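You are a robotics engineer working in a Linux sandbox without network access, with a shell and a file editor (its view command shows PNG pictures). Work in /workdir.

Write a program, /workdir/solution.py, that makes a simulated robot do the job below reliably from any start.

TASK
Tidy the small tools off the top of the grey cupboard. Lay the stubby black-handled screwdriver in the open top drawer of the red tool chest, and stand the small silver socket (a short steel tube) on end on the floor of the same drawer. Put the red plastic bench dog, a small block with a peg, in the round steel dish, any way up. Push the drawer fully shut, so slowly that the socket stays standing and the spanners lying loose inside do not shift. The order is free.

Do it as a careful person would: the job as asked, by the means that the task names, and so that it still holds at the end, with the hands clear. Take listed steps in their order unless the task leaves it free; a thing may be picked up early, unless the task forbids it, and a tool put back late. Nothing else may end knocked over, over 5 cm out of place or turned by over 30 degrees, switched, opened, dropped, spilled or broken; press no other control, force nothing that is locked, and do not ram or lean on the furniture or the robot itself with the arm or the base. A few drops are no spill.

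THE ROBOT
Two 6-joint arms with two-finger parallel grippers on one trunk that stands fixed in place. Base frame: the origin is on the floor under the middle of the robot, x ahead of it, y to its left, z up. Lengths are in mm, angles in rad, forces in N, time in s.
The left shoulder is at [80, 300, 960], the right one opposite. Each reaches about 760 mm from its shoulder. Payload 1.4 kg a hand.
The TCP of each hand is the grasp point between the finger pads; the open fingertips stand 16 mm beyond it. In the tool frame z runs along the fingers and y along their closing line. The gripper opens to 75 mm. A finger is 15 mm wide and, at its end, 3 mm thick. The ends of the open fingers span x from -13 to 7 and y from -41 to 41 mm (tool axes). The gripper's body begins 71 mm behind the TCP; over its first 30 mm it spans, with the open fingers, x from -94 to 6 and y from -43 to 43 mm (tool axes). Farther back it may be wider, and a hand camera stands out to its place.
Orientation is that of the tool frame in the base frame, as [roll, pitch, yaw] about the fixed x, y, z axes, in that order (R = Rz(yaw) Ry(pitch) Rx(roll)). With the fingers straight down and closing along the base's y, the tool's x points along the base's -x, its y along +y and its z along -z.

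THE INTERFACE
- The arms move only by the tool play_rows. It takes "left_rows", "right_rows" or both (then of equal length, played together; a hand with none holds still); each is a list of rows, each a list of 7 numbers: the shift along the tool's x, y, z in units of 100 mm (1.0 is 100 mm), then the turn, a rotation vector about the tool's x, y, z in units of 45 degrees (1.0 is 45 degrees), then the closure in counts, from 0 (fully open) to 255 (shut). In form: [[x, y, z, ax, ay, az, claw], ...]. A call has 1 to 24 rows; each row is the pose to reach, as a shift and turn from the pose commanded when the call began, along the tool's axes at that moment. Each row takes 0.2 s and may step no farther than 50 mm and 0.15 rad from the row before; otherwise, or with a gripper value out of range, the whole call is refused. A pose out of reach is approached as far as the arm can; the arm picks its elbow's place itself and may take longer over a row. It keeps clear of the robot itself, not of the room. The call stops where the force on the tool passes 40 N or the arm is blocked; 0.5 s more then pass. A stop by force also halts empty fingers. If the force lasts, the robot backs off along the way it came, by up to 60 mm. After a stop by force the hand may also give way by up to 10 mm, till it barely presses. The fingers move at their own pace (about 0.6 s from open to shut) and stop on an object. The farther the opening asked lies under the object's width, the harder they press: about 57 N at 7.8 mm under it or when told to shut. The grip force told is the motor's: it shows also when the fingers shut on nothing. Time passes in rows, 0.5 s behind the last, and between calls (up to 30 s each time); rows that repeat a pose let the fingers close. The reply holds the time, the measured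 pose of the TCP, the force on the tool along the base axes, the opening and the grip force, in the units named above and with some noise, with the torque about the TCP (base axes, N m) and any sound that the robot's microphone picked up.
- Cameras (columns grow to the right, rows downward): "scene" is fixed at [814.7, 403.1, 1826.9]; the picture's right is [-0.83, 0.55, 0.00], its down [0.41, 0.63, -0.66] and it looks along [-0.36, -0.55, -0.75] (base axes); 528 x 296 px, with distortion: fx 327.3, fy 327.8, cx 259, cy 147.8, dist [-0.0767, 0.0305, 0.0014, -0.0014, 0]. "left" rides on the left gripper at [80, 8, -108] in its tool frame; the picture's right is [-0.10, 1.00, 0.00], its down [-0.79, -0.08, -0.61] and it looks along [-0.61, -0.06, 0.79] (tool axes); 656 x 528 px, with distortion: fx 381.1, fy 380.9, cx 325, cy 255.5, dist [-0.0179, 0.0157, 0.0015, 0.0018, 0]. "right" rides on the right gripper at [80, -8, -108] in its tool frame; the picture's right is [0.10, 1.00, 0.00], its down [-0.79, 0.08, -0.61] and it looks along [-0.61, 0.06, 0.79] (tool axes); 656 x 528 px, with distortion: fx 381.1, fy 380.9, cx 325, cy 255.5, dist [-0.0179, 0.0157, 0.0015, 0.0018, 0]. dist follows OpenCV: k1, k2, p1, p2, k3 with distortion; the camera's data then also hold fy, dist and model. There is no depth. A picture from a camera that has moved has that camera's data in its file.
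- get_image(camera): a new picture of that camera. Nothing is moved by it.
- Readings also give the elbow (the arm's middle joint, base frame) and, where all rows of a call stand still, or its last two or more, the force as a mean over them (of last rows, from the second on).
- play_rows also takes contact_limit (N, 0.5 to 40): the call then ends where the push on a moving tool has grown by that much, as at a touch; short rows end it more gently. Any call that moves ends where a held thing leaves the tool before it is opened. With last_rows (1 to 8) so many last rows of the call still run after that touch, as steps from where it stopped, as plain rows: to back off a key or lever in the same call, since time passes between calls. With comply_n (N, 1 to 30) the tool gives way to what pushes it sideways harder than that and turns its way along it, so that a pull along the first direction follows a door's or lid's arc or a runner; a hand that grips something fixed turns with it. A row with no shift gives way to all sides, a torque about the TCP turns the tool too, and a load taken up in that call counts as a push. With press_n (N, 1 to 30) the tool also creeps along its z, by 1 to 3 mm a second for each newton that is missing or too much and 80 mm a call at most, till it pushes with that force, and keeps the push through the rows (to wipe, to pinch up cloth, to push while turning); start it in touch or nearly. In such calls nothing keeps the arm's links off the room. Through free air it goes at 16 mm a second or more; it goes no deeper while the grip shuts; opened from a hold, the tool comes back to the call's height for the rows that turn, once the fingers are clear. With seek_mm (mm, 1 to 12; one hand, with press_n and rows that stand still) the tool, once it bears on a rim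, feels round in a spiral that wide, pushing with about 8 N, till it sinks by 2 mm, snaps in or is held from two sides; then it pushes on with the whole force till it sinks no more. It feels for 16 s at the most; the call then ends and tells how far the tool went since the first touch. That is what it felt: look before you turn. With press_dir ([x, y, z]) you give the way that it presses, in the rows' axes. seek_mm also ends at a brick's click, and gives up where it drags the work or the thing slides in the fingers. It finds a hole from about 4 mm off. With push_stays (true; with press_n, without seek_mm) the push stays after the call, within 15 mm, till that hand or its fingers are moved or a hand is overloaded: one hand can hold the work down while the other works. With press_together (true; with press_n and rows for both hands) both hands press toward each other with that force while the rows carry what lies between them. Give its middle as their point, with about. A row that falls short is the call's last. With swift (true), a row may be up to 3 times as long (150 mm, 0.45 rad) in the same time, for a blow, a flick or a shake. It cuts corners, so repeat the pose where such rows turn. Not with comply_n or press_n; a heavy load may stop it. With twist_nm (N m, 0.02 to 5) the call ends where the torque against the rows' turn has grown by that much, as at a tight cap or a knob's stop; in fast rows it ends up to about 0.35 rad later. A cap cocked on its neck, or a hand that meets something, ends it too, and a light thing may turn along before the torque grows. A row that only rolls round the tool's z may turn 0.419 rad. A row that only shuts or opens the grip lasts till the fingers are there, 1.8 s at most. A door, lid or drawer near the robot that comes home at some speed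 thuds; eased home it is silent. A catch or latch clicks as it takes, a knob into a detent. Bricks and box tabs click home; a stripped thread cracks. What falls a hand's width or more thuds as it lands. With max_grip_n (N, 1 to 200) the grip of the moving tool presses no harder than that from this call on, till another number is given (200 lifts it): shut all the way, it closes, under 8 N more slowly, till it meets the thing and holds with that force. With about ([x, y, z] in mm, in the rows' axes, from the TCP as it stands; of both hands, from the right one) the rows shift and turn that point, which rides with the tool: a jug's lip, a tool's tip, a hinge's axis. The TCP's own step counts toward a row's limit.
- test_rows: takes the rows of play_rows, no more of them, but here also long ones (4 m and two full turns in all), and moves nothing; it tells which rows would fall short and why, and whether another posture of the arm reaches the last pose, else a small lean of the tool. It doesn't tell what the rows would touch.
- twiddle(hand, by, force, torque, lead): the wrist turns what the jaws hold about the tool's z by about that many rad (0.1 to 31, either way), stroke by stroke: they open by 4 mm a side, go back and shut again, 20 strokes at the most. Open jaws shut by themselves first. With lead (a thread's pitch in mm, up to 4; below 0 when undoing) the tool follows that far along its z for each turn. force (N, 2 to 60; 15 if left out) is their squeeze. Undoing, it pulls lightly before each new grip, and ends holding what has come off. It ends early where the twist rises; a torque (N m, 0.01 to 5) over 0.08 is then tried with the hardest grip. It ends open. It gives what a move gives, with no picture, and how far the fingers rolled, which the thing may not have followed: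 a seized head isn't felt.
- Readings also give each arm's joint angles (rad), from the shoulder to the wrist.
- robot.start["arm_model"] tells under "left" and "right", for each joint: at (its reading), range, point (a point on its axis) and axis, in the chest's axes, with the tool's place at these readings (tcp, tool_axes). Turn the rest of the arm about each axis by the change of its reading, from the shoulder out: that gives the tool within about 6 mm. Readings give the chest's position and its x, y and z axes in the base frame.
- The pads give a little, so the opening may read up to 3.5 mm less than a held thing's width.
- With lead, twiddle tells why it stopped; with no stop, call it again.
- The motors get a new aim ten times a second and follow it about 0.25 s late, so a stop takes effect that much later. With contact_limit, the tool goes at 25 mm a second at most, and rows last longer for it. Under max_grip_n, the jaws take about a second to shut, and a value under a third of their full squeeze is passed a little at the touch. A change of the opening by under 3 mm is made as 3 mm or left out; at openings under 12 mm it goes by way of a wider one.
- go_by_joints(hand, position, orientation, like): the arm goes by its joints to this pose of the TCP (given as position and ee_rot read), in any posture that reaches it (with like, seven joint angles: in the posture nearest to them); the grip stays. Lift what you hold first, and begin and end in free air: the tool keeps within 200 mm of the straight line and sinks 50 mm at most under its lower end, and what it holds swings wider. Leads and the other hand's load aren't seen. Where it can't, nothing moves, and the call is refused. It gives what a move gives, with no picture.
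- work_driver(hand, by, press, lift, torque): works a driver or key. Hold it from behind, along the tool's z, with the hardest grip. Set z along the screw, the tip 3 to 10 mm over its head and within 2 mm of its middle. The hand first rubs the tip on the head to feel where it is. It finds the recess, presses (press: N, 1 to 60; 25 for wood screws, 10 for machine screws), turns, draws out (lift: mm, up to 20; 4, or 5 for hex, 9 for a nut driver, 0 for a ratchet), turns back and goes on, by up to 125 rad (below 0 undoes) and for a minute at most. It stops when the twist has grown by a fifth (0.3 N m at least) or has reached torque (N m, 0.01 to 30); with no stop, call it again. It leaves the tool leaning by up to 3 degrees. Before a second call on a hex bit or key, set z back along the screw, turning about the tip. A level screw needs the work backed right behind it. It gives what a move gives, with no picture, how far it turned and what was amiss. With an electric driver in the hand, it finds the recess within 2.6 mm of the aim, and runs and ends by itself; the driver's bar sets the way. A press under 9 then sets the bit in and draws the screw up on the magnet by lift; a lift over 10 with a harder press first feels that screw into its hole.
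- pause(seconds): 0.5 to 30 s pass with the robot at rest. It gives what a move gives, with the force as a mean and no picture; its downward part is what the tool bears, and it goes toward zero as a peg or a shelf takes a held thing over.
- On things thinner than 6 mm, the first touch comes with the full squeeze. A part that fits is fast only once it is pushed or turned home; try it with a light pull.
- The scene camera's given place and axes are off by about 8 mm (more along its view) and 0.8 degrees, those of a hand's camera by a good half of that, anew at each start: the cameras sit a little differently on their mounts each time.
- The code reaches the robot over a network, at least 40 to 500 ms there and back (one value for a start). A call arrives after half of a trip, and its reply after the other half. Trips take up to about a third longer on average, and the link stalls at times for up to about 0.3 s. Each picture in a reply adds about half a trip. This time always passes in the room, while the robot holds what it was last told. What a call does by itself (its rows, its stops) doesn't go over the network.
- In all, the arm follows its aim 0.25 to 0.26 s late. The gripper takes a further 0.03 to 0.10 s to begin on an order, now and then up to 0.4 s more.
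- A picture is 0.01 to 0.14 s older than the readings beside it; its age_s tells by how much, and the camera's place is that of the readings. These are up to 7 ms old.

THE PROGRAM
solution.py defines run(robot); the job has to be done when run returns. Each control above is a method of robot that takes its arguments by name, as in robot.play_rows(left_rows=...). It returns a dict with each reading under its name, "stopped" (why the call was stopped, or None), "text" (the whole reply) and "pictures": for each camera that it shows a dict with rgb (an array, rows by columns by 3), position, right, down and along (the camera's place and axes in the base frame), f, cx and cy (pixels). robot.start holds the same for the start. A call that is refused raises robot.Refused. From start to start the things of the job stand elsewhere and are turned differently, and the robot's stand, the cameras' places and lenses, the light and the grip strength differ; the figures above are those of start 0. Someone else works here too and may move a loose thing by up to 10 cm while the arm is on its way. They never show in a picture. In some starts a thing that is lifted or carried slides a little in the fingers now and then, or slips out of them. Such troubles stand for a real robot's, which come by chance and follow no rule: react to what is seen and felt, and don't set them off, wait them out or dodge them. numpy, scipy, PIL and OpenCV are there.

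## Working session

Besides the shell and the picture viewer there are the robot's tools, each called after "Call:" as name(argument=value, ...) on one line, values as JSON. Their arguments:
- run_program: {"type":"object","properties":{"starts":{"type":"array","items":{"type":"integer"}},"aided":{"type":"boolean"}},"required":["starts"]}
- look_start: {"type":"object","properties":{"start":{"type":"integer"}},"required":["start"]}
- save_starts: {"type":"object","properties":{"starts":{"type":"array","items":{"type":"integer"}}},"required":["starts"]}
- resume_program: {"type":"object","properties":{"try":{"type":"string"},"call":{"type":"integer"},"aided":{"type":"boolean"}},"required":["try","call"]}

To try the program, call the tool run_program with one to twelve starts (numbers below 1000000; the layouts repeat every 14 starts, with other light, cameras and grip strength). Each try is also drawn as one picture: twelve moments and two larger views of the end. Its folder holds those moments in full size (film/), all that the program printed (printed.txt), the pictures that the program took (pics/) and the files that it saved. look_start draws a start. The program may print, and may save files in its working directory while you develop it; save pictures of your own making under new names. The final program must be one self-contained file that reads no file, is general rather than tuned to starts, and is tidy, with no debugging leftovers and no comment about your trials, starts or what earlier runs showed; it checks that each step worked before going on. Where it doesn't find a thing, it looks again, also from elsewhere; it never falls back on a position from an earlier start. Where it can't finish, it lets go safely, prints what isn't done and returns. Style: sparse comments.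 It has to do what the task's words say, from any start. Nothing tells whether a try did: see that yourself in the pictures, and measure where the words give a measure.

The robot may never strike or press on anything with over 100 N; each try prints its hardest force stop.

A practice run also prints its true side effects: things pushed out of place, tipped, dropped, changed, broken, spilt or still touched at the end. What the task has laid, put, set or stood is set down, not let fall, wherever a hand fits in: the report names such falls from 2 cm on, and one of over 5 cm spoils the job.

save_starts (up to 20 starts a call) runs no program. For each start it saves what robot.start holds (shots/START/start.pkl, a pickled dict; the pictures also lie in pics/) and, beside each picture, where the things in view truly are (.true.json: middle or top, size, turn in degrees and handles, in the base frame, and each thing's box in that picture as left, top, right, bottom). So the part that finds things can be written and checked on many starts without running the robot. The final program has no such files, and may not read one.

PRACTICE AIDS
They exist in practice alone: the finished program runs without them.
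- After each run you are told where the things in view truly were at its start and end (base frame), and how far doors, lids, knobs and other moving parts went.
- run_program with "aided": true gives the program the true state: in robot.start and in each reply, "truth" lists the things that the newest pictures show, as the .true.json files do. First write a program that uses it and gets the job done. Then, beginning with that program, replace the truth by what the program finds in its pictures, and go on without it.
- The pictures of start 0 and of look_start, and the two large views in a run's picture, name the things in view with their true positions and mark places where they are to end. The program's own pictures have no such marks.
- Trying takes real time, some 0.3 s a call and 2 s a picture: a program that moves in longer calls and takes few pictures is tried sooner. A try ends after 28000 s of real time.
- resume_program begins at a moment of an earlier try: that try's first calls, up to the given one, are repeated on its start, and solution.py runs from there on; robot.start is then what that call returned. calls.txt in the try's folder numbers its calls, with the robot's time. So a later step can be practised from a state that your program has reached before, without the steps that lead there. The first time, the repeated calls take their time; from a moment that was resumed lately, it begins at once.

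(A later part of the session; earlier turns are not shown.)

View /tmp/m.png

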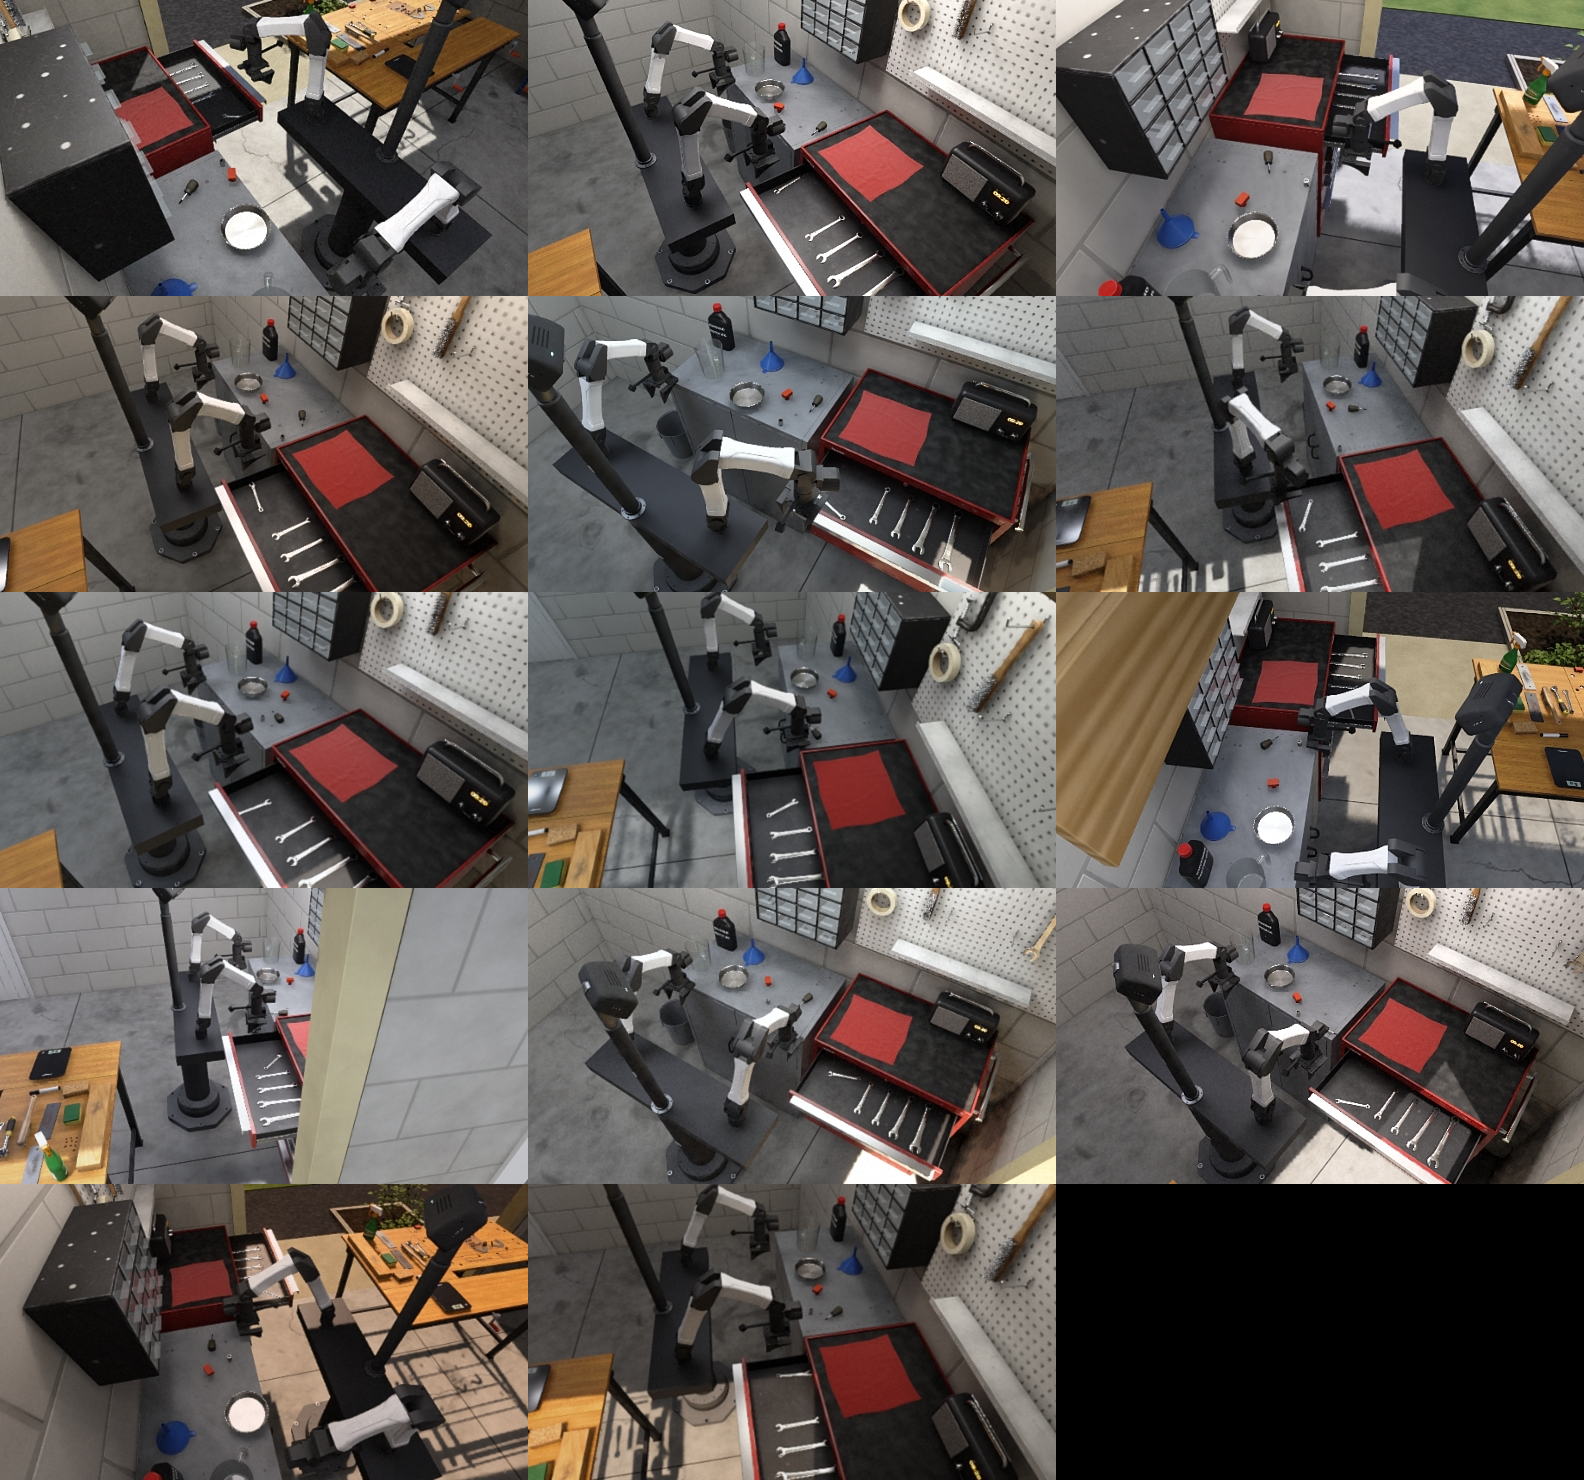

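```bash
cd /workdir; cat shots/1/pics/000_scene.true.json | head -c 1500; echo; cat > /tmp/summ.py <<'E'
import json,pickle,sys,glob
import numpy as np
for s in sorted(int(p.split('/')[1]) for p in glob.glob('shots/*')):
    d=pickle.load(open(f'shots/{s}/start.pkl','rb'))
    print('== start',s,'L',d['left_position'],'R',d['right_position'],d['right_ee_rot'])
    p=d['pictures']['scene']; print('   scene',p['position'],p['f'], d['pictures']['right']['f'],d['pictures']['right']['dist'])
    seen={}
    for c in ('scene','right','left'):
        t=json.load(open(f'shots/{s}/pics/000_{c}.true.json'))
        for th in t['things']: seen.setdefault(th['name'],th)
    for th in seen.values():
        print('   ',th['name'][:22],th.get('centre',th.get('top')),th.get('size',''),th.get('yaw',''),th.get('handles','') if 'drawer' in th['name'] or 'screw' in th['name'] else '',th.get('axis',''),th.get('now',''))
E
python3 /tmp/summ.py
```

```text
{"time_s": 0.0, "things": [{"name": "top tool chest drawer inside", "top": [459.0, -700.0, 852.0], "size": [600.0, 402.0], "yaw": -90.0}, {"name": "stubby screwdriver", "centre": [648.0, -263.0, 916.0], "size": [95.0, 36.0, 33.0], "yaw": -164.0, "tilt": 0, "foot_top_z": [900.0, 933.0], "handles": [[673.0, -256.0, 916.0]], "box": [283, 121, 299, 136]}, {"name": "bench dog", "centre": [573.0, -52.0, 920.0], "size": [44.0, 27.0, 41.0], "yaw": 123.0, "tilt": 0, "foot_top_z": [900.0, 941.0], "box": [246, 102, 256, 113]}, {"name": "steel parts dish", "centre": [607.0, 97.0, 921.0], "size": [150.0, 146.0, 42.0], "yaw": -11.0, "tilt": 0, "foot_top_z": [900.0, 942.0], "box": [227, 79, 257, 100]}, {"name": "top tool chest drawer", "centre": [369.0, -700.0, 872.0], "handles": [[206.0, -700.0, 912.0]], "moves": "slides", "axis": [-1.0, 0.0, 0.0], "now":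 250.0, "shut_open": [0.0, 375.0], "box": [211, 162, 404, 306]}, {"name": "ten millimetre spanner", "centre": [404.0, -416.0, 855.0], "size": [141.0, 23.0, 7.0], "yaw": -173.0, "tilt": 1, "foot_top_z": [851.0, 860.0], "handles": [[403.0, -416.0, 855.0]], "box": [246, 174, 276, 194]}, {"name": "measuring jug", "centre": [638.0, 321.0, 972.0], "size": [173.0, 120.0, 145.0], "yaw": -120.0, "tilt": 0, "foot_top_z": [900.0, 1045.0], "handles": [[597.0, 252.0, 980.0]], "box": [214, 41, 236, 77]}, {"name": "twelve millimetre spanner", "centre": [409.0, -650.0, 856.0], "size": [163.0, 28.0, 8.0], "yaw": -179.0, "tilt": 1, "foot_top_z": [850.0, 861
== start 0 L [394.6, 298.1, 886.9] R [161.5, -540.2, 983.4] [-3.138, 0.004, -3.141]
   scene [ 814.7  403.1 1826.9] 327.3 381.1 [-0.0179  0.0157  0.0015  0.0018  0.    ]
    thirteen millimetre so [519.0, -277.0, 914.0] [19.0, 18.0, 28.0] -14.0   
    stubby screwdriver [676.0, -233.0, 916.0] [95.0, 36.0, 33.0] 27.0 [[653.0, -245.0, 916.0]]  
    bench dog [522.0, -202.0, 920.0] [44.0, 27.0, 41.0] -118.0   
    steel parts dish [587.0, -10.0, 921.0] [150.0, 146.0, 42.0] 1.0   
    top tool chest drawer [369.0, -750.0, 872.0]   [[206.0, -750.0, 912.0]] [-1.0, 0.0, 0.0] 250.0
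    ten millimetre spanner [317.0, -506.0, 855.0] [141.0, 23.0, 7.0] -36.0   
    measuring jug [671.0, 240.0, 972.0] [173.0, 120.0, 145.0] -120.0   
    twelve millimetre span [409.0, -700.0, 856.0] [163.0, 28.0, 8.0] -179.0   
    fourteen millimetre sp [409.0, -785.0, 856.0] [184.0, 32.0, 10.0] -180.0   
    seventeen millimetre s [409.0, -870.0, 857.0] [215.0, 39.0, 11.0] 178.0   
    left cupboard door [507.0, 195.0, 470.0]    [0.0, 0.0, -1.0] 0.0
== start 1 L [396.5, 299.3, 886.0] R [305.8, -298.2, 884.4] [3.136, 0.002, -3.133]
   scene [   -7.  -1074.7  1802.1] 318.4 381.1 [-0.0179  0.0157  0.0015  0.0018  0.    ]
    top tool chest drawer  [459.0, -700.0, 852.0] [600.0, 402.0] -90.0   
    stubby screwdriver [648.0, -263.0, 916.0] [95.0, 36.0, 33.0] -164.0 [[673.0, -256.0, 916.0]]  
    bench dog [573.0, -52.0, 920.0] [44.0, 27.0, 41.0] 123.0   
    steel parts dish [607.0, 97.0, 921.0] [150.0, 146.0, 42.0] -11.0   
    top tool chest drawer [369.0, -700.0, 872.0]   [[206.0, -700.0, 912.0]] [-1.0, 0.0, 0.0] 250.0
    ten millimetre spanner [404.0, -416.0, 855.0] [141.0, 23.0, 7.0] -173.0   
    measuring jug [638.0, 321.0, 972.0] [173.0, 120.0, 145.0] -120.0   
    twelve millimetre span [409.0, -650.0, 856.0] [163.0, 28.0, 8.0] -179.0   
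    left cupboard door [507.0, 245.0, 470.0]    [0.0, 0.0, -1.0] 0.0
    motor oil bottle [828.0, 350.0, 1011.0] [117.0, 58.0, 223.0] -90.0   
    fourteen millimetre sp [409.0, -735.0, 856.0] [184.0, 32.0, 10.0] -180.0   
== start 2 L [396.0, 298.3, 885.0] R [306.9, -298.1, 884.4] [3.135, 0.005, -3.133]
   scene [ 366.3  496.5 1805.8] 323.2 381.1 [-0.0179  0.0157  0.0015  0.0018  0.    ]
    thirteen millimetre so [511.0, -151.0, 914.0] [19.0, 18.0, 28.0] -166.0   
    top tool chest drawer  [459.0, -700.0, 852.0] [600.0, 402.0] -90.0   
    stubby screwdriver [663.0, -216.0, 916.0] [95.0, 36.0, 33.0] 109.0 [[672.0, -241.0, 916.0]]  
    bench dog [697.0, -35.0, 920.0] [44.0, 27.0, 41.0] 71.0   
    steel parts dish [624.0, 80.0, 921.0] [150.0, 146.0, 42.0] 180.0   
    top tool chest drawer [369.0, -700.0, 872.0]   [[206.0, -700.0, 912.0]] [-1.0, 0.0, 0.0] 250.0
    ten millimetre spanner [314.0, -514.0, 855.0] [141.0, 23.0, 7.0] 87.0   
    measuring jug [682.0, 290.0, 972.0] [173.0, 120.0, 145.0] -120.0   
    twelve millimetre span [409.0, -650.0, 856.0] [163.0, 28.0, 8.0] -179.0   
    left cupboard door [507.0, 245.0, 470.0]    [0.0, 0.0, -1.0] 0.0
    fourteen millimetre sp [409.0, -735.0, 856.0] [184.0, 32.0, 10.0] -180.0   
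    motor oil bottle [828.0, 350.0, 1011.0] [117.0, 58.0, 223.0] -90.0   
== start 3 L [306.4, 299.7, 884.3] R [304.2, -297.9, 884.0] [3.135, -0.006, -3.133]
   scene [   29.6 -1056.1  1864.5] 302.8 381.1 [-0.0179  0.0157  0.0015  0.0018  0.    ]
    thirteen millimetre so [514.0, -282.0, 914.0] [19.0, 18.0, 28.0] -127.0   
    top tool chest drawer  [409.0, -700.0, 852.0] [600.0, 402.0] -90.0   
    stubby screwdriver [659.0, -213.0, 916.0] [95.0, 36.0, 33.0] -119.0 [[672.0, -190.0, 916.0]]  
    bench dog [555.0, -22.0, 920.0] [44.0, 27.0, 41.0] 87.0   
    steel parts dish [537.0, 128.0, 921.0] [150.0, 146.0, 42.0] 105.0   
    top tool chest drawer [319.0, -700.0, 872.0]   [[156.0, -700.0, 912.0]] [-1.0, 0.0, 0.0] 250.0
    ten millimetre spanner [299.0, -469.0, 855.0] [141.0, 23.0, 7.0] 81.0   
    measuring jug [588.0, 349.0, 972.0] [173.0, 120.0, 145.0] -120.0   
    twelve millimetre span [359.0, -650.0, 856.0] [163.0, 28.0, 8.0] -179.0   
    shop towel [627.0, -551.0, 961.0]     
    fourteen millimetre sp [359.0, -735.0, 856.0] [184.0, 32.0, 10.0] -180.0   
    left cupboard door [457.0, 245.0, 470.0]    [0.0, 0.0, -1.0] 0.0
== start 4 L [397.7, 298.1, 885.3] R [159.4, -540.9, 984.2] [-3.135, -0.011, 3.14]
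   scene [-237.3 -770.9 1943.8] 342.9 381.1 [-0.0179  0.0157  0.0015  0.0018  0.    ]
    thirteen millimetre so [522.0, -270.0, 914.0] [19.0, 18.0, 28.0] -132.0   
    top tool chest drawer  [459.0, -800.0, 852.0] [600.0, 402.0] -90.0   
    stubby screwdriver [681.0, -341.0, 916.0] [95.0, 36.0, 33.0] -179.0 [[707.0, -341.0, 916.0]]  
    bench dog [661.0, -217.0, 920.0] [44.0, 27.0, 41.0] -14.0   
    steel parts dish [569.0, -75.0, 921.0] [150.0, 146.0, 42.0] 176.0   
    top tool chest drawer [369.0, -800.0, 872.0]   [[206.0, -800.0, 912.0]] [-1.0, 0.0, 0.0] 250.0
    ten millimetre spanner [317.0, -594.0, 855.0] [141.0, 23.0, 7.0] 74.0   
    measuring jug [638.0, 156.0, 972.0] [173.0, 120.0, 145.0] -120.0   
    twelve millimetre span [409.0, -750.0, 856.0] [163.0, 28.0, 8.0] -179.0   
    fourteen millimetre sp [409.0, -835.0, 856.0] [184.0, 32.0, 10.0] -180.0   
    motor oil bottle [828.0, 250.0, 1011.0] [117.0, 58.0, 223.0] -90.0   
== start 5 L [305.6, 298.1, 885.8] R [159.6, -540.6, 984.6] [-3.136, -0.009, 3.138]
   scene [  177.4 -1141.7  1896.1] 304.6 381.1 [-0.0179  0.0157  0.0015  0.0018  0.    ]
    thirteen millimetre so [469.0, -327.0, 914.0] [19.0, 18.0, 28.0] 102.0   
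    top tool chest drawer  [409.0, -750.0, 852.0] [600.0, 402.0] -90.0   
    stubby screwdriver [626.0, -98.0, 916.0] [95.0, 36.0, 33.0] -10.0 [[600.0, -94.0, 916.0]]  
    bench dog [499.0, -65.0, 920.0] [44.0, 27.0, 41.0] 115.0   
    steel parts dish [574.0, 83.0, 921.0] [150.0, 146.0, 42.0] -89.0   
    top tool chest drawer [319.0, -750.0, 872.0]   [[156.0, -750.0, 912.0]] [-1.0, 0.0, 0.0] 250.0
    ten millimetre spanner [267.0, -576.0, 855.0] [141.0, 23.0, 7.0] -118.0   
    twelve millimetre span [359.0, -700.0, 856.0] [163.0, 28.0, 8.0] -179.0   
    measuring jug [588.0, 306.0, 972.0] [173.0, 120.0, 145.0] -120.0   
    fourteen millimetre sp [359.0, -785.0, 856.0] [184.0, 32.0, 10.0] -180.0   
    seventeen millimetre s [359.0, -870.0, 857.0] [215.0, 39.0, 11.0] 178.0   
== start 6 L [396.4, 300.0, 884.6] R [305.5, -297.9, 884.2] [3.135, 0.0, -3.133]
   scene [    3.2 -1086.1  1793. ] 317.6 381.1 [-0.0179  0.0157  0.0015  0.0018  0.    ]
    thirteen millimetre so [582.0, -147.0, 914.0] [19.0, 18.0, 28.0] 15.0   
    top tool chest drawer  [459.0, -700.0, 852.0] [600.0, 402.0] -90.0   
    stubby screwdriver [646.0, -163.0, 916.0] [95.0, 36.0, 33.0] 83.0 [[643.0, -189.0, 916.0]]  
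    bench dog [756.0, -67.0, 920.0] [44.0, 27.0, 41.0] -156.0   
    steel parts dish [659.0, 75.0, 921.0] [150.0, 146.0, 42.0] 93.0   
    top tool chest drawer [369.0, -700.0, 872.0]   [[206.0, -700.0, 912.0]] [-1.0, 0.0, 0.0] 250.0
    ten millimetre spanner [329.0, -499.0, 855.0] [141.0, 23.0, 7.0] -5.0   
    measuring jug [688.0, 290.0, 972.0] [173.0, 120.0, 145.0] -120.0   
    twelve millimetre span [409.0, -650.0, 856.0] [163.0, 28.0, 8.0] -179.0   
    left cupboard door [507.0, 245.0, 470.0]    [0.0, 0.0, -1.0] 0.0
    fourteen millimetre sp [409.0, -735.0, 856.0] [184.0, 32.0, 10.0] -180.0   
    motor oil bottle [828.0, 350.0, 1011.0] [117.0, 58.0, 223.0] -90.0   
== start 7 L [303.3, 301.8, 889.2] R [398.1, -302.7, 884.4] [-3.136, 0.003, -3.141]
   scene [  280.8 -1073.3  1974.7] 296.8 381.1 [-0.0179  0.0157  0.0015  0.0018  0.    ]
    top tool chest drawer  [409.0, -750.0, 852.0] [600.0, 402.0] -90.0   
    stubby screwdriver [529.0, -273.0, 916.0] [95.0, 36.0, 33.0] 109.0 [[538.0, -297.0, 916.0]]  
    bench dog [661.0, -65.0, 920.0] [44.0, 27.0, 41.0] -49.0   
    steel parts dish [544.0, 59.0, 921.0] [150.0, 146.0, 42.0] -99.0   
    top tool chest drawer [319.0, -750.0, 872.0]   [[156.0, -750.0, 912.0]] [-1.0, 0.0, 0.0] 250.0
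    ten millimetre spanner [340.0, -597.0, 855.0] [141.0, 23.0, 7.0] 22.0   
    measuring jug [588.0, 277.0, 972.0] [173.0, 120.0, 145.0] -120.0   
    shop towel [627.0, -601.0, 961.0]     
    twelve millimetre span [359.0, -700.0, 856.0] [163.0, 28.0, 8.0] -179.0   
    right cupboard door [457.0, -155.0, 470.0]    [0.0, 0.0, 1.0] 0.0
== start 8 L [305.5, 300.0, 884.3] R [394.1, -300.9, 884.4] [3.136, -0.012, -3.14]
   scene [ 334.4  625.9 2186.9] 362.4 381.1 [-0.0179  0.0157  0.0015  0.0018  0.    ]
    thirteen millimetre so [521.0, -280.0, 914.0] [19.0, 18.0, 28.0] -87.0   
    top tool chest drawer  [409.0, -750.0, 852.0] [600.0, 402.0] -90.0   
    stubby screwdriver [650.0, -274.0, 916.0] [95.0, 36.0, 33.0] -129.0 [[666.0, -254.0, 916.0]]  
    bench dog [594.0, -65.0, 920.0] [44.0, 27.0, 41.0] 13.0   
    steel parts dish [555.0, 111.0, 921.0] [150.0, 146.0, 42.0] 90.0   
    top tool chest drawer [319.0, -750.0, 872.0]   [[156.0, -750.0, 912.0]] [-1.0, 0.0, 0.0] 250.0
    ten millimetre spanner [310.0, -537.0, 855.0] [141.0, 23.0, 7.0] -70.0   
    ten millimetre socket [529.0, -530.0, 773.0] [18.0, 18.0, 28.0] -180.0   
    measuring jug [588.0, 320.0, 972.0] [173.0, 120.0, 145.0] -120.0   
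    shop towel [627.0, -601.0, 961.0]     
    twelve millimetre span [359.0, -700.0, 856.0] [163.0, 28.0, 8.0] -179.0   
    right cupboard door [457.0, -155.0, 470.0]    [0.0, 0.0, 1.0] 0.0
== start 9 L [306.3, 300.4, 884.4] R [306.9, -297.6, 884.5] [3.133, 0.005, -3.13]
   scene [   15.5 -1885.3  2084.1] 376.6 381.1 [-0.0179  0.0157  0.0015  0.0018  0.    ]
    top tool chest drawer  [409.0, -700.0, 852.0] [600.0, 402.0] -90.0   
    stubby screwdriver [489.0, -251.0, 916.0] [95.0, 36.0, 33.0] 163.0 [[514.0, -258.0, 916.0]]  
    bench dog [635.0, 54.0, 920.0] [44.0, 27.0, 41.0] -7.0   
    steel parts dish [516.0, 138.0, 921.0] [150.0, 146.0, 42.0] 98.0   
    top tool chest drawer [319.0, -700.0, 872.0]   [[156.0, -700.0, 912.0]] [-1.0, 0.0, 0.0] 250.0
    ten millimetre spanner [381.0, -561.0, 855.0] [141.0, 23.0, 7.0] 43.0   
    measuring jug [588.0, 370.0, 972.0] [173.0, 120.0, 145.0] -120.0   
    twelve millimetre span [359.0, -650.0, 856.0] [163.0, 28.0, 8.0] -179.0   
    shop towel [627.0, -551.0, 961.0]     
    fourteen millimetre sp [359.0, -735.0, 856.0] [184.0, 32.0, 10.0] -180.0   
    left cupboard door [457.0, 245.0, 470.0]    [0.0, 0.0, -1.0] 0.0
== start 10 L [399.3, 301.3, 884.5] R [395.7, -299.3, 884.2] [3.136, -0.006, -3.138]
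   scene [-338.  -766.6 2277.7] 376.6 381.1 [-0.0179  0.0157  0.0015  0.0018  0.    ]
    thirteen millimetre so [601.0, -107.0, 914.0] [19.0, 18.0, 28.0] -28.0   
    top tool chest drawer  [459.0, -750.0, 852.0] [600.0, 402.0] -90.0   
    stubby screwdriver [695.0, -252.0, 916.0] [95.0, 36.0, 33.0] 165.0 [[720.0, -259.0, 916.0]]  
    bench dog [701.0, -44.0, 920.0] [44.0, 27.0, 41.0] -139.0   
    steel parts dish [634.0, 114.0, 921.0] [150.0, 146.0, 42.0] 5.0   
    top tool chest drawer [369.0, -750.0, 872.0]   [[206.0, -750.0, 912.0]] [-1.0, 0.0, 0.0] 250.0
    ten millimetre spanner [458.0, -583.0, 855.0] [141.0, 23.0, 7.0] 108.0   
    measuring jug [638.0, 317.0, 972.0] [173.0, 120.0, 145.0] -120.0   
    twelve millimetre span [409.0, -700.0, 856.0] [163.0, 28.0, 8.0] -179.0   
    shop towel [677.0, -601.0, 961.0]     
    left cupboard door [507.0, 195.0, 470.0]    [0.0, 0.0, -1.0] 0.0
    motor oil bottle [828.0, 300.0, 1011.0] [117.0, 58.0, 223.0] -90.0   
== start 11 L [399.1, 301.9, 885.0] R [303.0, -299.4, 884.6] [3.135, -0.011, -3.138]
   scene [-297.2 -851.6 2236.3] 376.6 381.1 [-0.0179  0.0157  0.0015  0.0018  0.    ]
    thirteen millimetre so [518.0, -101.0, 914.0] [19.0, 18.0, 28.0] 41.0   
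    top tool chest drawer  [459.0, -700.0, 852.0] [600.0, 402.0] -90.0   
    stubby screwdriver [525.0, -261.0, 916.0] [95.0, 36.0, 33.0] -80.0 [[521.0, -235.0, 916.0]]  
    bench dog [579.0, -45.0, 920.0] [44.0, 27.0, 41.0] -112.0   
    steel parts dish [632.0, 109.0, 921.0] [150.0, 146.0, 42.0] -30.0   
    top tool chest drawer [369.0, -700.0, 872.0]   [[206.0, -700.0, 912.0]] [-1.0, 0.0, 0.0] 250.0
    ten millimetre spanner [325.0, -538.0, 855.0] [141.0, 23.0, 7.0] 115.0   
    measuring jug [638.0, 349.0, 972.0] [173.0, 120.0, 145.0] -120.0   
    twelve millimetre span [409.0, -650.0, 856.0] [163.0, 28.0, 8.0] -179.0   
    left cupboard door [507.0, 245.0, 470.0]    [0.0, 0.0, -1.0] 0.0
    motor oil bottle [828.0, 350.0, 1011.0] [117.0, 58.0, 223.0] -90.0   
    fourteen millimetre sp [409.0, -735.0, 856.0] [184.0, 32.0, 10.0] -180.0   
== start 12 L [306.5, 297.9, 885.5] R [398.1, -298.2, 884.6] [3.136, 0.005, -3.136]
   scene [ 542.5  474.1 1825.6] 267.5 381.1 [-0.0179  0.0157  0.0015  0.0018  0.    ]
    thirteen millimetre so [545.0, -147.0, 914.0] [19.0, 18.0, 28.0] -23.0   
    top tool chest drawer  [409.0, -750.0, 852.0] [600.0, 402.0] -90.0   
    stubby screwdriver [608.0, -247.0, 916.0] [95.0, 36.0, 33.0] -96.0 [[610.0, -221.0, 916.0]]  
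    bench dog [633.0, -99.0, 920.0] [44.0, 27.0, 41.0] -65.0   
    steel parts dish [518.0, 99.0, 921.0] [150.0, 146.0, 42.0] 24.0   
    top tool chest drawer [319.0, -750.0, 872.0]   [[156.0, -750.0, 912.0]] [-1.0, 0.0, 0.0] 250.0
    ten millimetre spanner [270.0, -530.0, 855.0] [141.0, 23.0, 7.0] -40.0   
    ten millimetre socket [529.0, -530.0, 773.0] [18.0, 18.0, 28.0] -180.0   
    measuring jug [588.0, 315.0, 972.0] [173.0, 120.0, 145.0] -120.0   
    shop towel [627.0, -601.0, 961.0]     
    right cupboard door [457.0, -155.0, 470.0]    [0.0, 0.0, 1.0] 0.0
== start 13 L [399.4, 297.5, 884.7] R [397.5, -297.2, 884.3] [3.135, 0.002, -3.131]
   scene [  330.8 -1065.9  1918.3] 313.1 381.1 [-0.0179  0.0157  0.0015  0.0018  0.    ]
    thirteen millimetre so [607.0, -189.0, 914.0] [19.0, 18.0, 28.0] 161.0   
    top tool chest drawer  [509.0, -700.0, 852.0] [600.0, 402.0] -90.0   
    stubby screwdriver [699.0, -218.0, 916.0] [95.0, 36.0, 33.0] -153.0 [[722.0, -206.0, 916.0]]  
    bench dog [663.0, -76.0, 920.0] [44.0, 27.0, 41.0] -144.0   
    steel parts dish [661.0, 65.0, 921.0] [150.0, 146.0, 42.0] -95.0   
    top tool chest drawer [419.0, -700.0, 872.0]   [[256.0, -700.0, 912.0]] [-1.0, 0.0, 0.0] 250.0
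    ten millimetre spanner [484.0, -448.0, 855.0] [141.0, 23.0, 7.0] -3.0   
    measuring jug [688.0, 268.0, 972.0] [173.0, 120.0, 145.0] -120.0   
    twelve millimetre span [459.0, -650.0, 856.0] [163.0, 28.0, 8.0] -179.0   
    shop towel [727.0, -551.0, 961.0]     
    fourteen millimetre sp [459.0, -735.0, 856.0] [184.0, 32.0, 10.0] -180.0   
    left cupboard door [557.0, 245.0, 470.0]    [0.0, 0.0, -1.0] 0.0
```

```bash
cd /workdir; python3 -c "
import cv2,numpy as np
for n,ss in (('a',[1,4]),('b',[2,12])):
    ims=[cv2.resize(cv2.imread(f'shots/{s}/pics/000_scene.png'),None,fx=2.6,fy=2.6,interpolation=cv2.INTER_CUBIC) for s in ss]
    cv2.imwrite(f'/tmp/m{n}.png',np.vstack(ims))
ims=[cv2.resize(cv2.imread(f'shots/{s}/pics/000_right.png'),None,fx=.6,fy=.6,interpolation=cv2.INTER_AREA) for s in range(14)]
ims+= [ims[0]*0]*2
cv2.imwrite('/tmp/mr.png',np.vstack([np.hstack(ims[i*4:i*4+4]) for i in range(4)]))
"
```

```text
(no output)
```

View /tmp/ma.png

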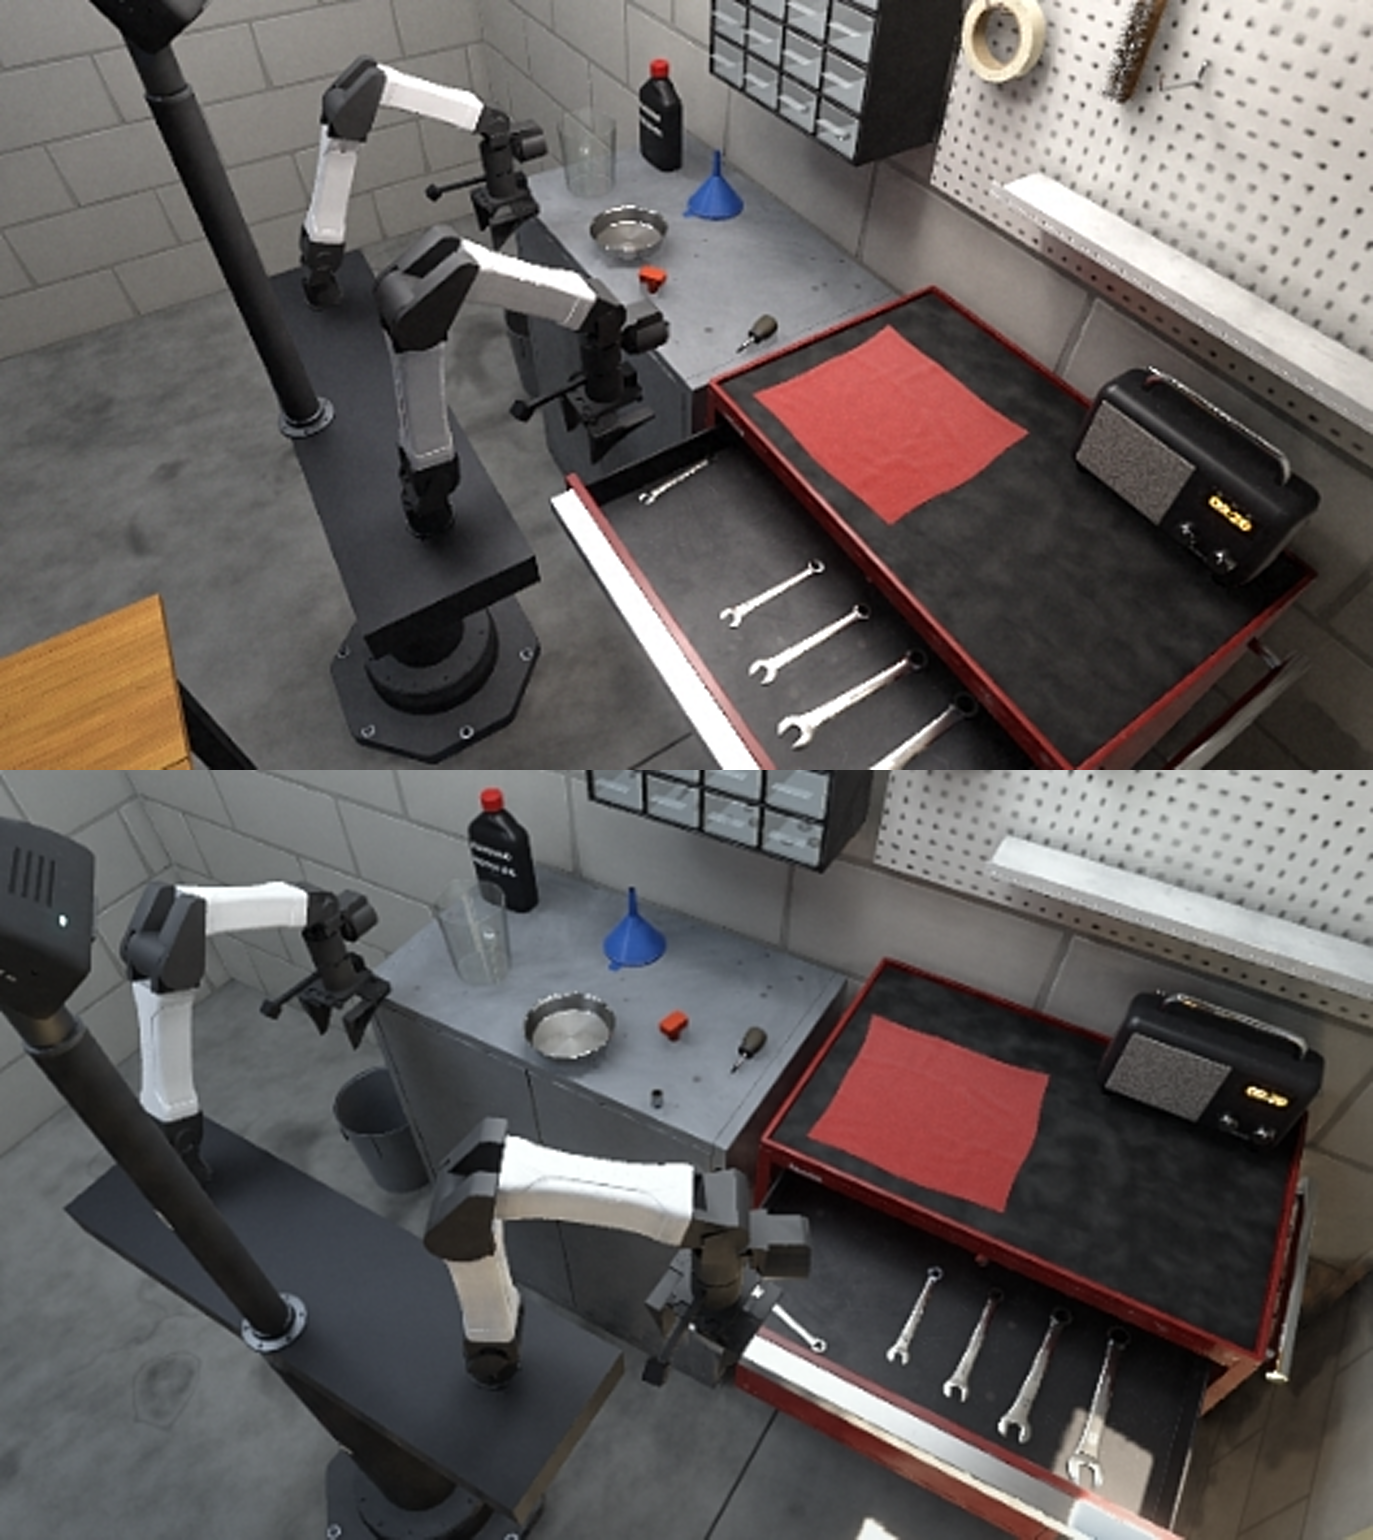

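View /tmp/mb.png

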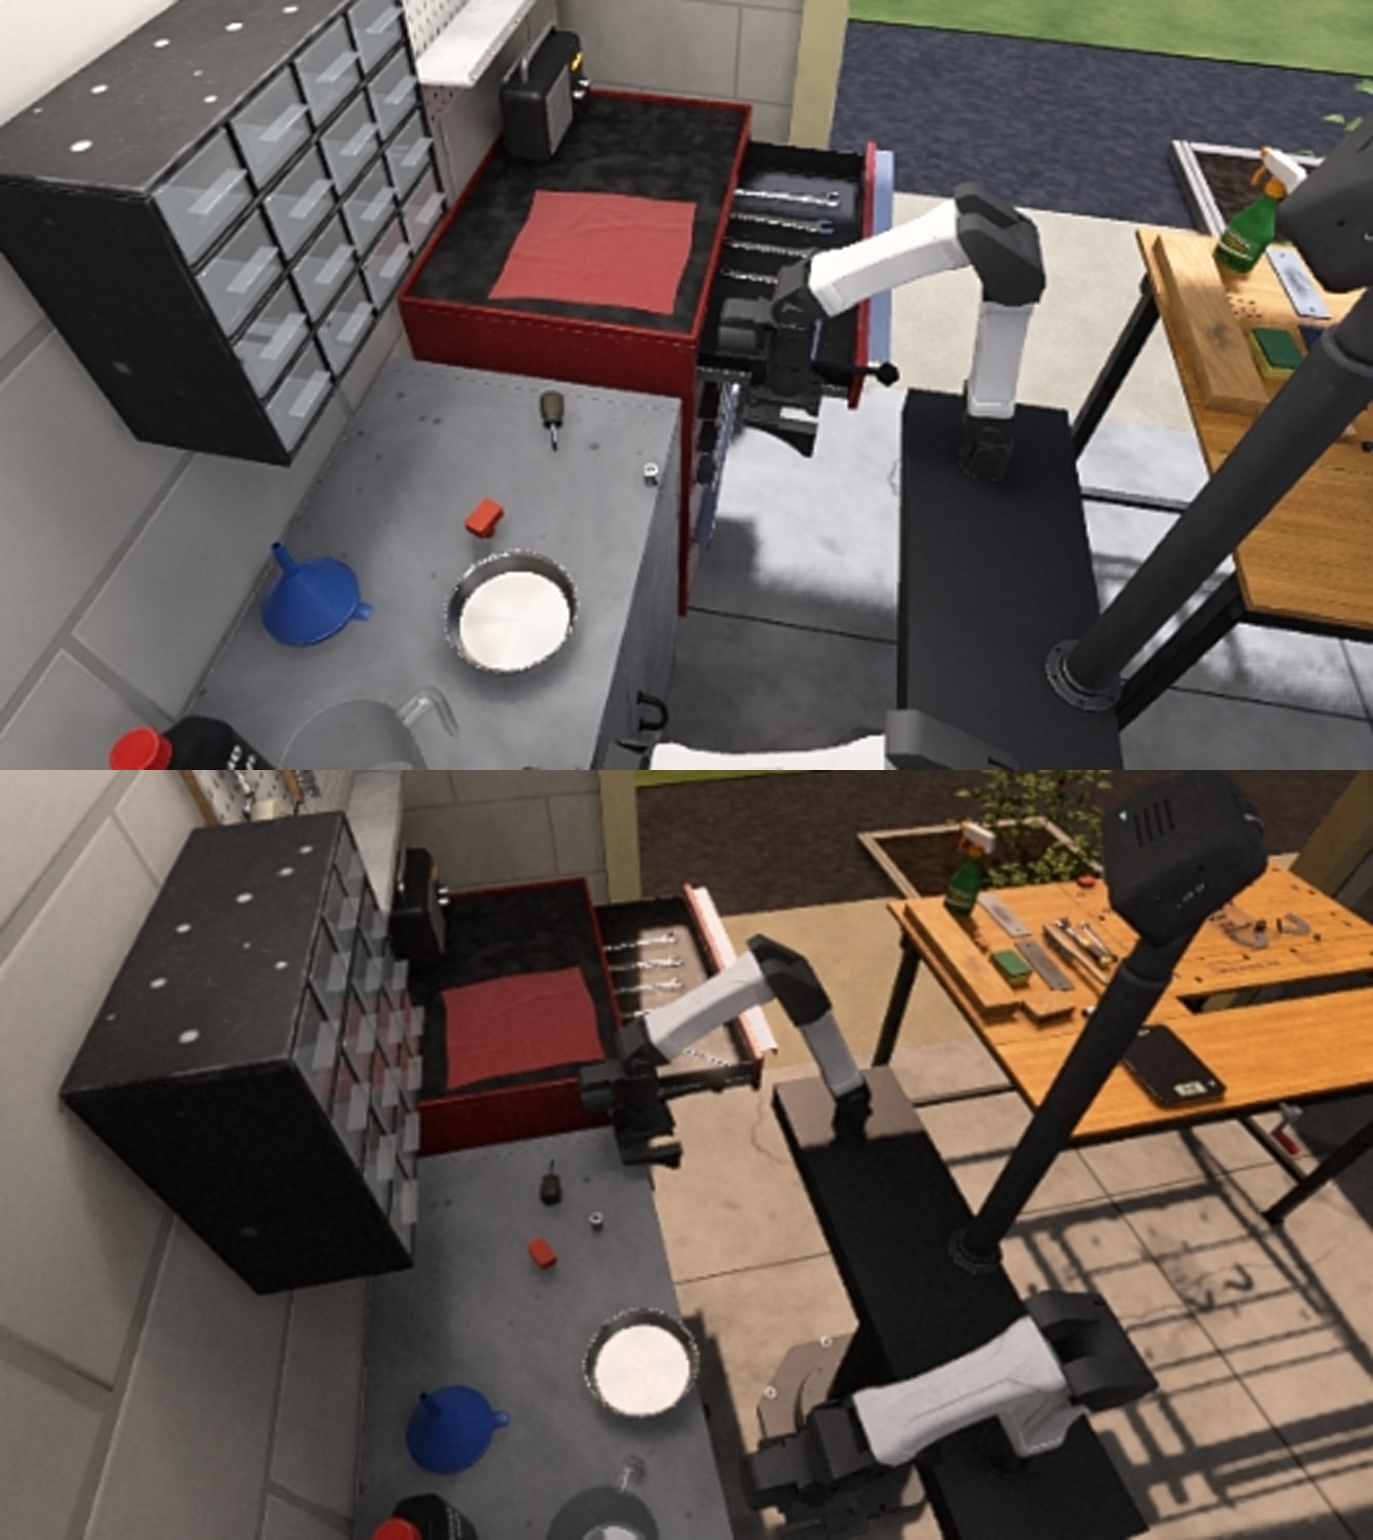

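View /tmp/mr.png

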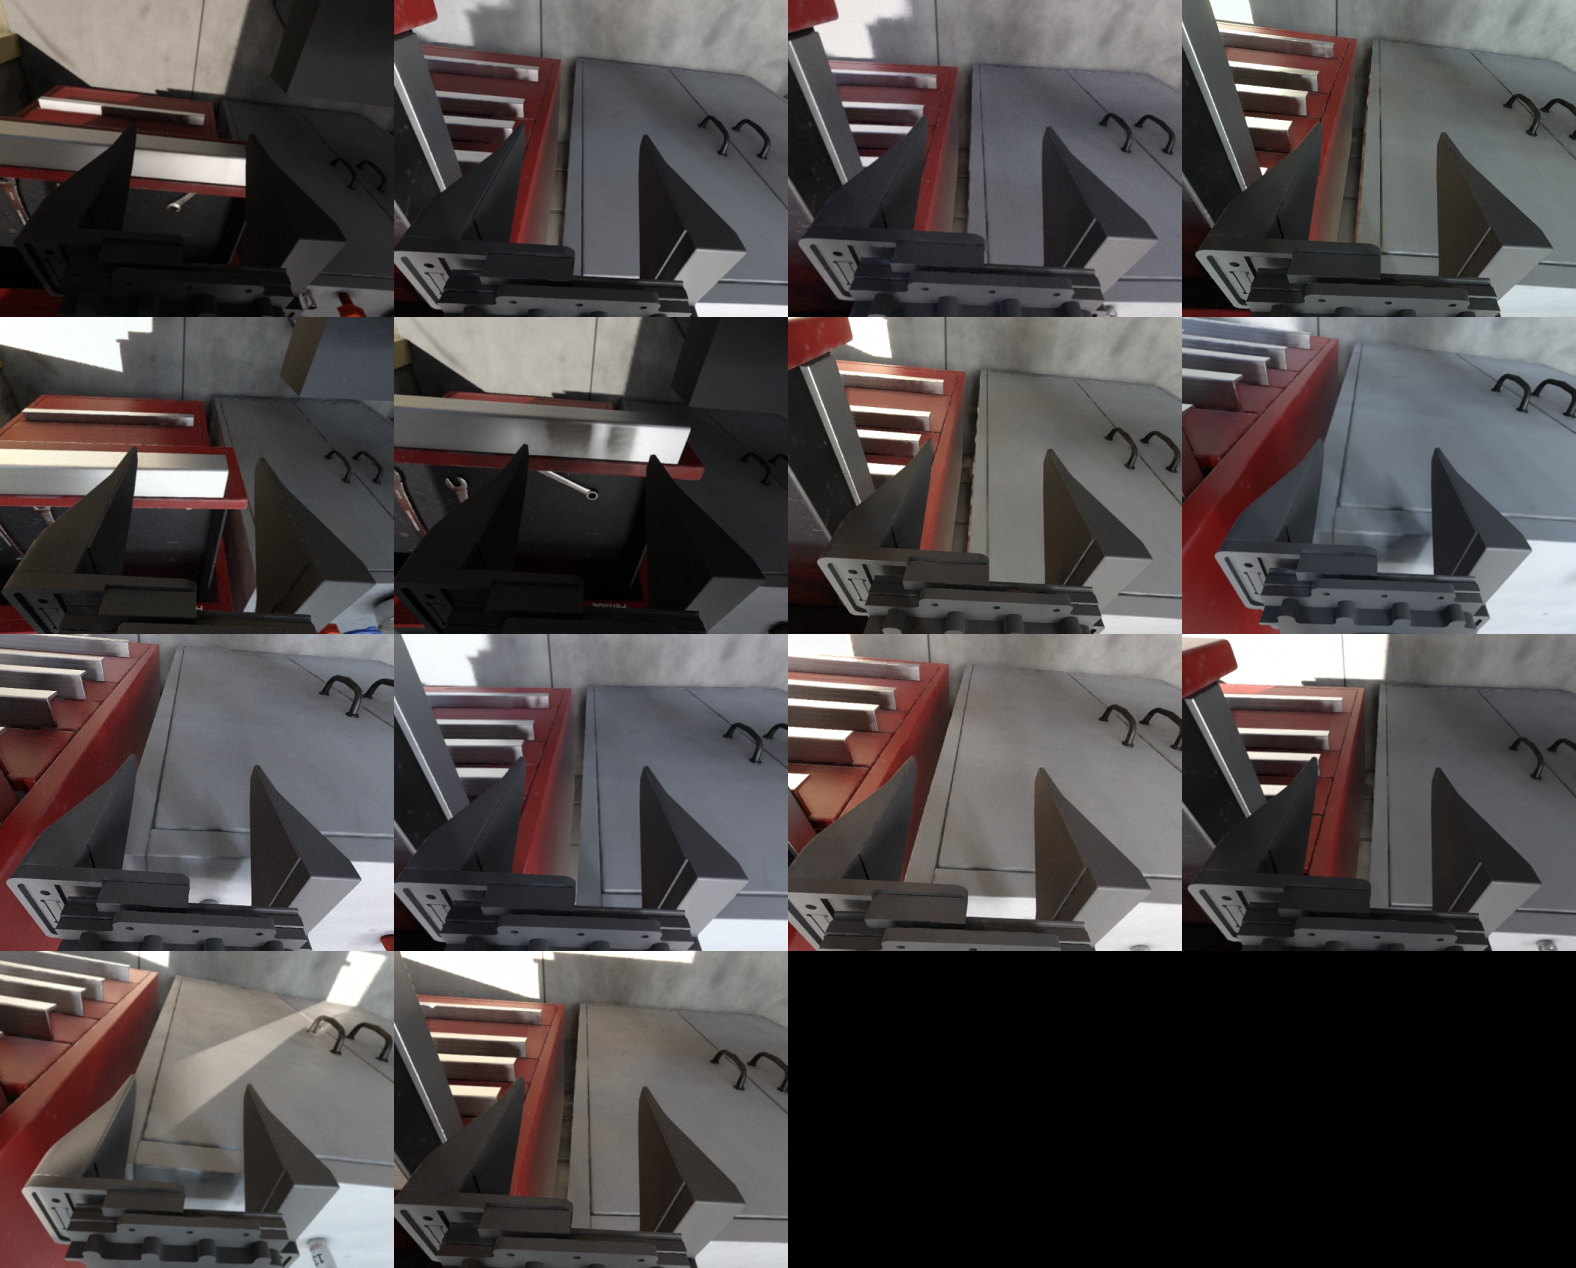

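```bash
mkdir -p /workdir/dev; cd /workdir/dev; cat > kin.py <<'E'
import numpy as np, pickle
from scipy.spatial.transform import Rotation as Rot
DOWN=np.diag([-1.,1.,-1.])
def rv(v): return Rot.from_rotvec(v).as_matrix()
def tool(az,lean,roll=0):
    return rv([0,0,np.radians(az)])@rv([0,-np.radians(lean),0])@DOWN@rv([0,0,np.radians(roll)])
class Kin:
    def __init__(s,start,side):
        m=start['arm_model'][side]; keep=[0,1,3,4,5,6]
        c=np.array(start['chest position'])
        s.at=np.array(m['at'])[keep]; s.range=np.array(m['range'])[keep]
        s.pt=np.array(m['point'])[keep]+c; s.ax=np.array(m['axis'])[keep]; s.ax/=np.linalg.norm(s.ax,axis=1)[:,None]
        s.tcp=np.array(m['tcp'])+c; s.R=Rot.from_matrix(np.array(m['tool_axes']).T).as_matrix()
    def fk(s,q):
        R=np.eye(3); t=np.zeros(3); P=[];A=[]
        Rs=Rot.from_rotvec(s.ax*(q-s.at)[:,None]).as_matrix()
        for i in range(6):
            p=R@s.pt[i]+t; P.append(p); A.append(R@s.ax[i])
            t=R@(s.pt[i]-Rs[i]@s.pt[i])+t; R=R@Rs[i]
        return R@s.tcp+t,R@s.R,np.array(P),np.array(A)
    def ik(s,p,R,q0=None):
        q=np.array([np.arctan2(p[1]-s.pt[0,1],p[0]-s.pt[0,0])*s.ax[0,2],.6,1.4,.6,1.57,0]) if q0 is None else q0.copy()
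        lo=s.range[:,0].copy(); lo[2]=.26
        for it in range(60):
            p1,R1,P,A=s.fk(q)
            e=np.r_[p-p1,200*Rot.from_matrix(R@R1.T).as_rotvec()]
            if np.abs(e).max()<.05: break
            J=np.vstack([np.cross(A,p1-P).T,200*A.T])
            d=np.linalg.solve(J.T@J+50*np.eye(6),J.T@e)
            q=np.clip(q+d*min(1,.4/np.abs(d).max()),lo,s.range[:,1])
        return q,np.linalg.norm(e)
E
cat > /tmp/t.py <<'E'
import sys; sys.path.insert(0,'/workdir/dev')
from kin import *
st=pickle.load(open('/workdir/shots/1/start.pkl','rb'))
k=Kin(st,'right')
p,R,P,A=k.fk(np.array([0,0,np.pi/2,np.pi/2,np.pi/2,0])); print(p,R.round(3),P.round(1),A.round(3),sep='\n')
for z in (920,980):
  for roll in (0,45,90,115):
    out=[]
    for lean in range(0,80,10):
        best=0
        for r in range(400,800,4):
            R=tool(0,lean,roll); p=np.array([60+r,-300,z])+R[:,0]*[0,44,0]
            q,e=k.ik(p,R)
            if e<.5 and q[2]>.45: best=r
            elif best: break
        out.append(best)
    print(z,roll,out)
E
python3 /tmp/t.py
```

```text
[ 280.99736357 -300.18182577 1043.75321388]
[[-1.  0. -0.]
 [ 0.  1.  0.]
 [ 0.  0. -1.]]
[[  60.  -300.2  919.1]
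 [  80.  -300.2  960. ]
 [  79.9 -300.2 1224. ]
 [ 325.  -300.2 1284. ]
 [ 364.6 -300.2 1210. ]
 [ 325.  -300.2 1174.7]]
[[ 0.  0.  1.]
 [-0.  1.  0.]
 [-0.  1. -0.]
 [-0.  1.  0.]
 [-1. -0. -0.]
 [-0.  0. -1.]]
920 0 [440, 488, 532, 576, 624, 664, 704, 736]
920 45 [452, 500, 544, 592, 636, 676, 712, 740]
920 90 [484, 536, 580, 624, 664, 704, 732, 756]
920 115 [500, 552, 600, 644, 684, 716, 744, 764]
980 0 [0, 452, 500, 548, 596, 644, 684, 720]
980 45 [0, 468, 516, 564, 612, 656, 696, 728]
980 90 [428, 500, 552, 600, 644, 684, 720, 748]
980 115 [444, 524, 572, 620, 664, 700, 732, 756]
```

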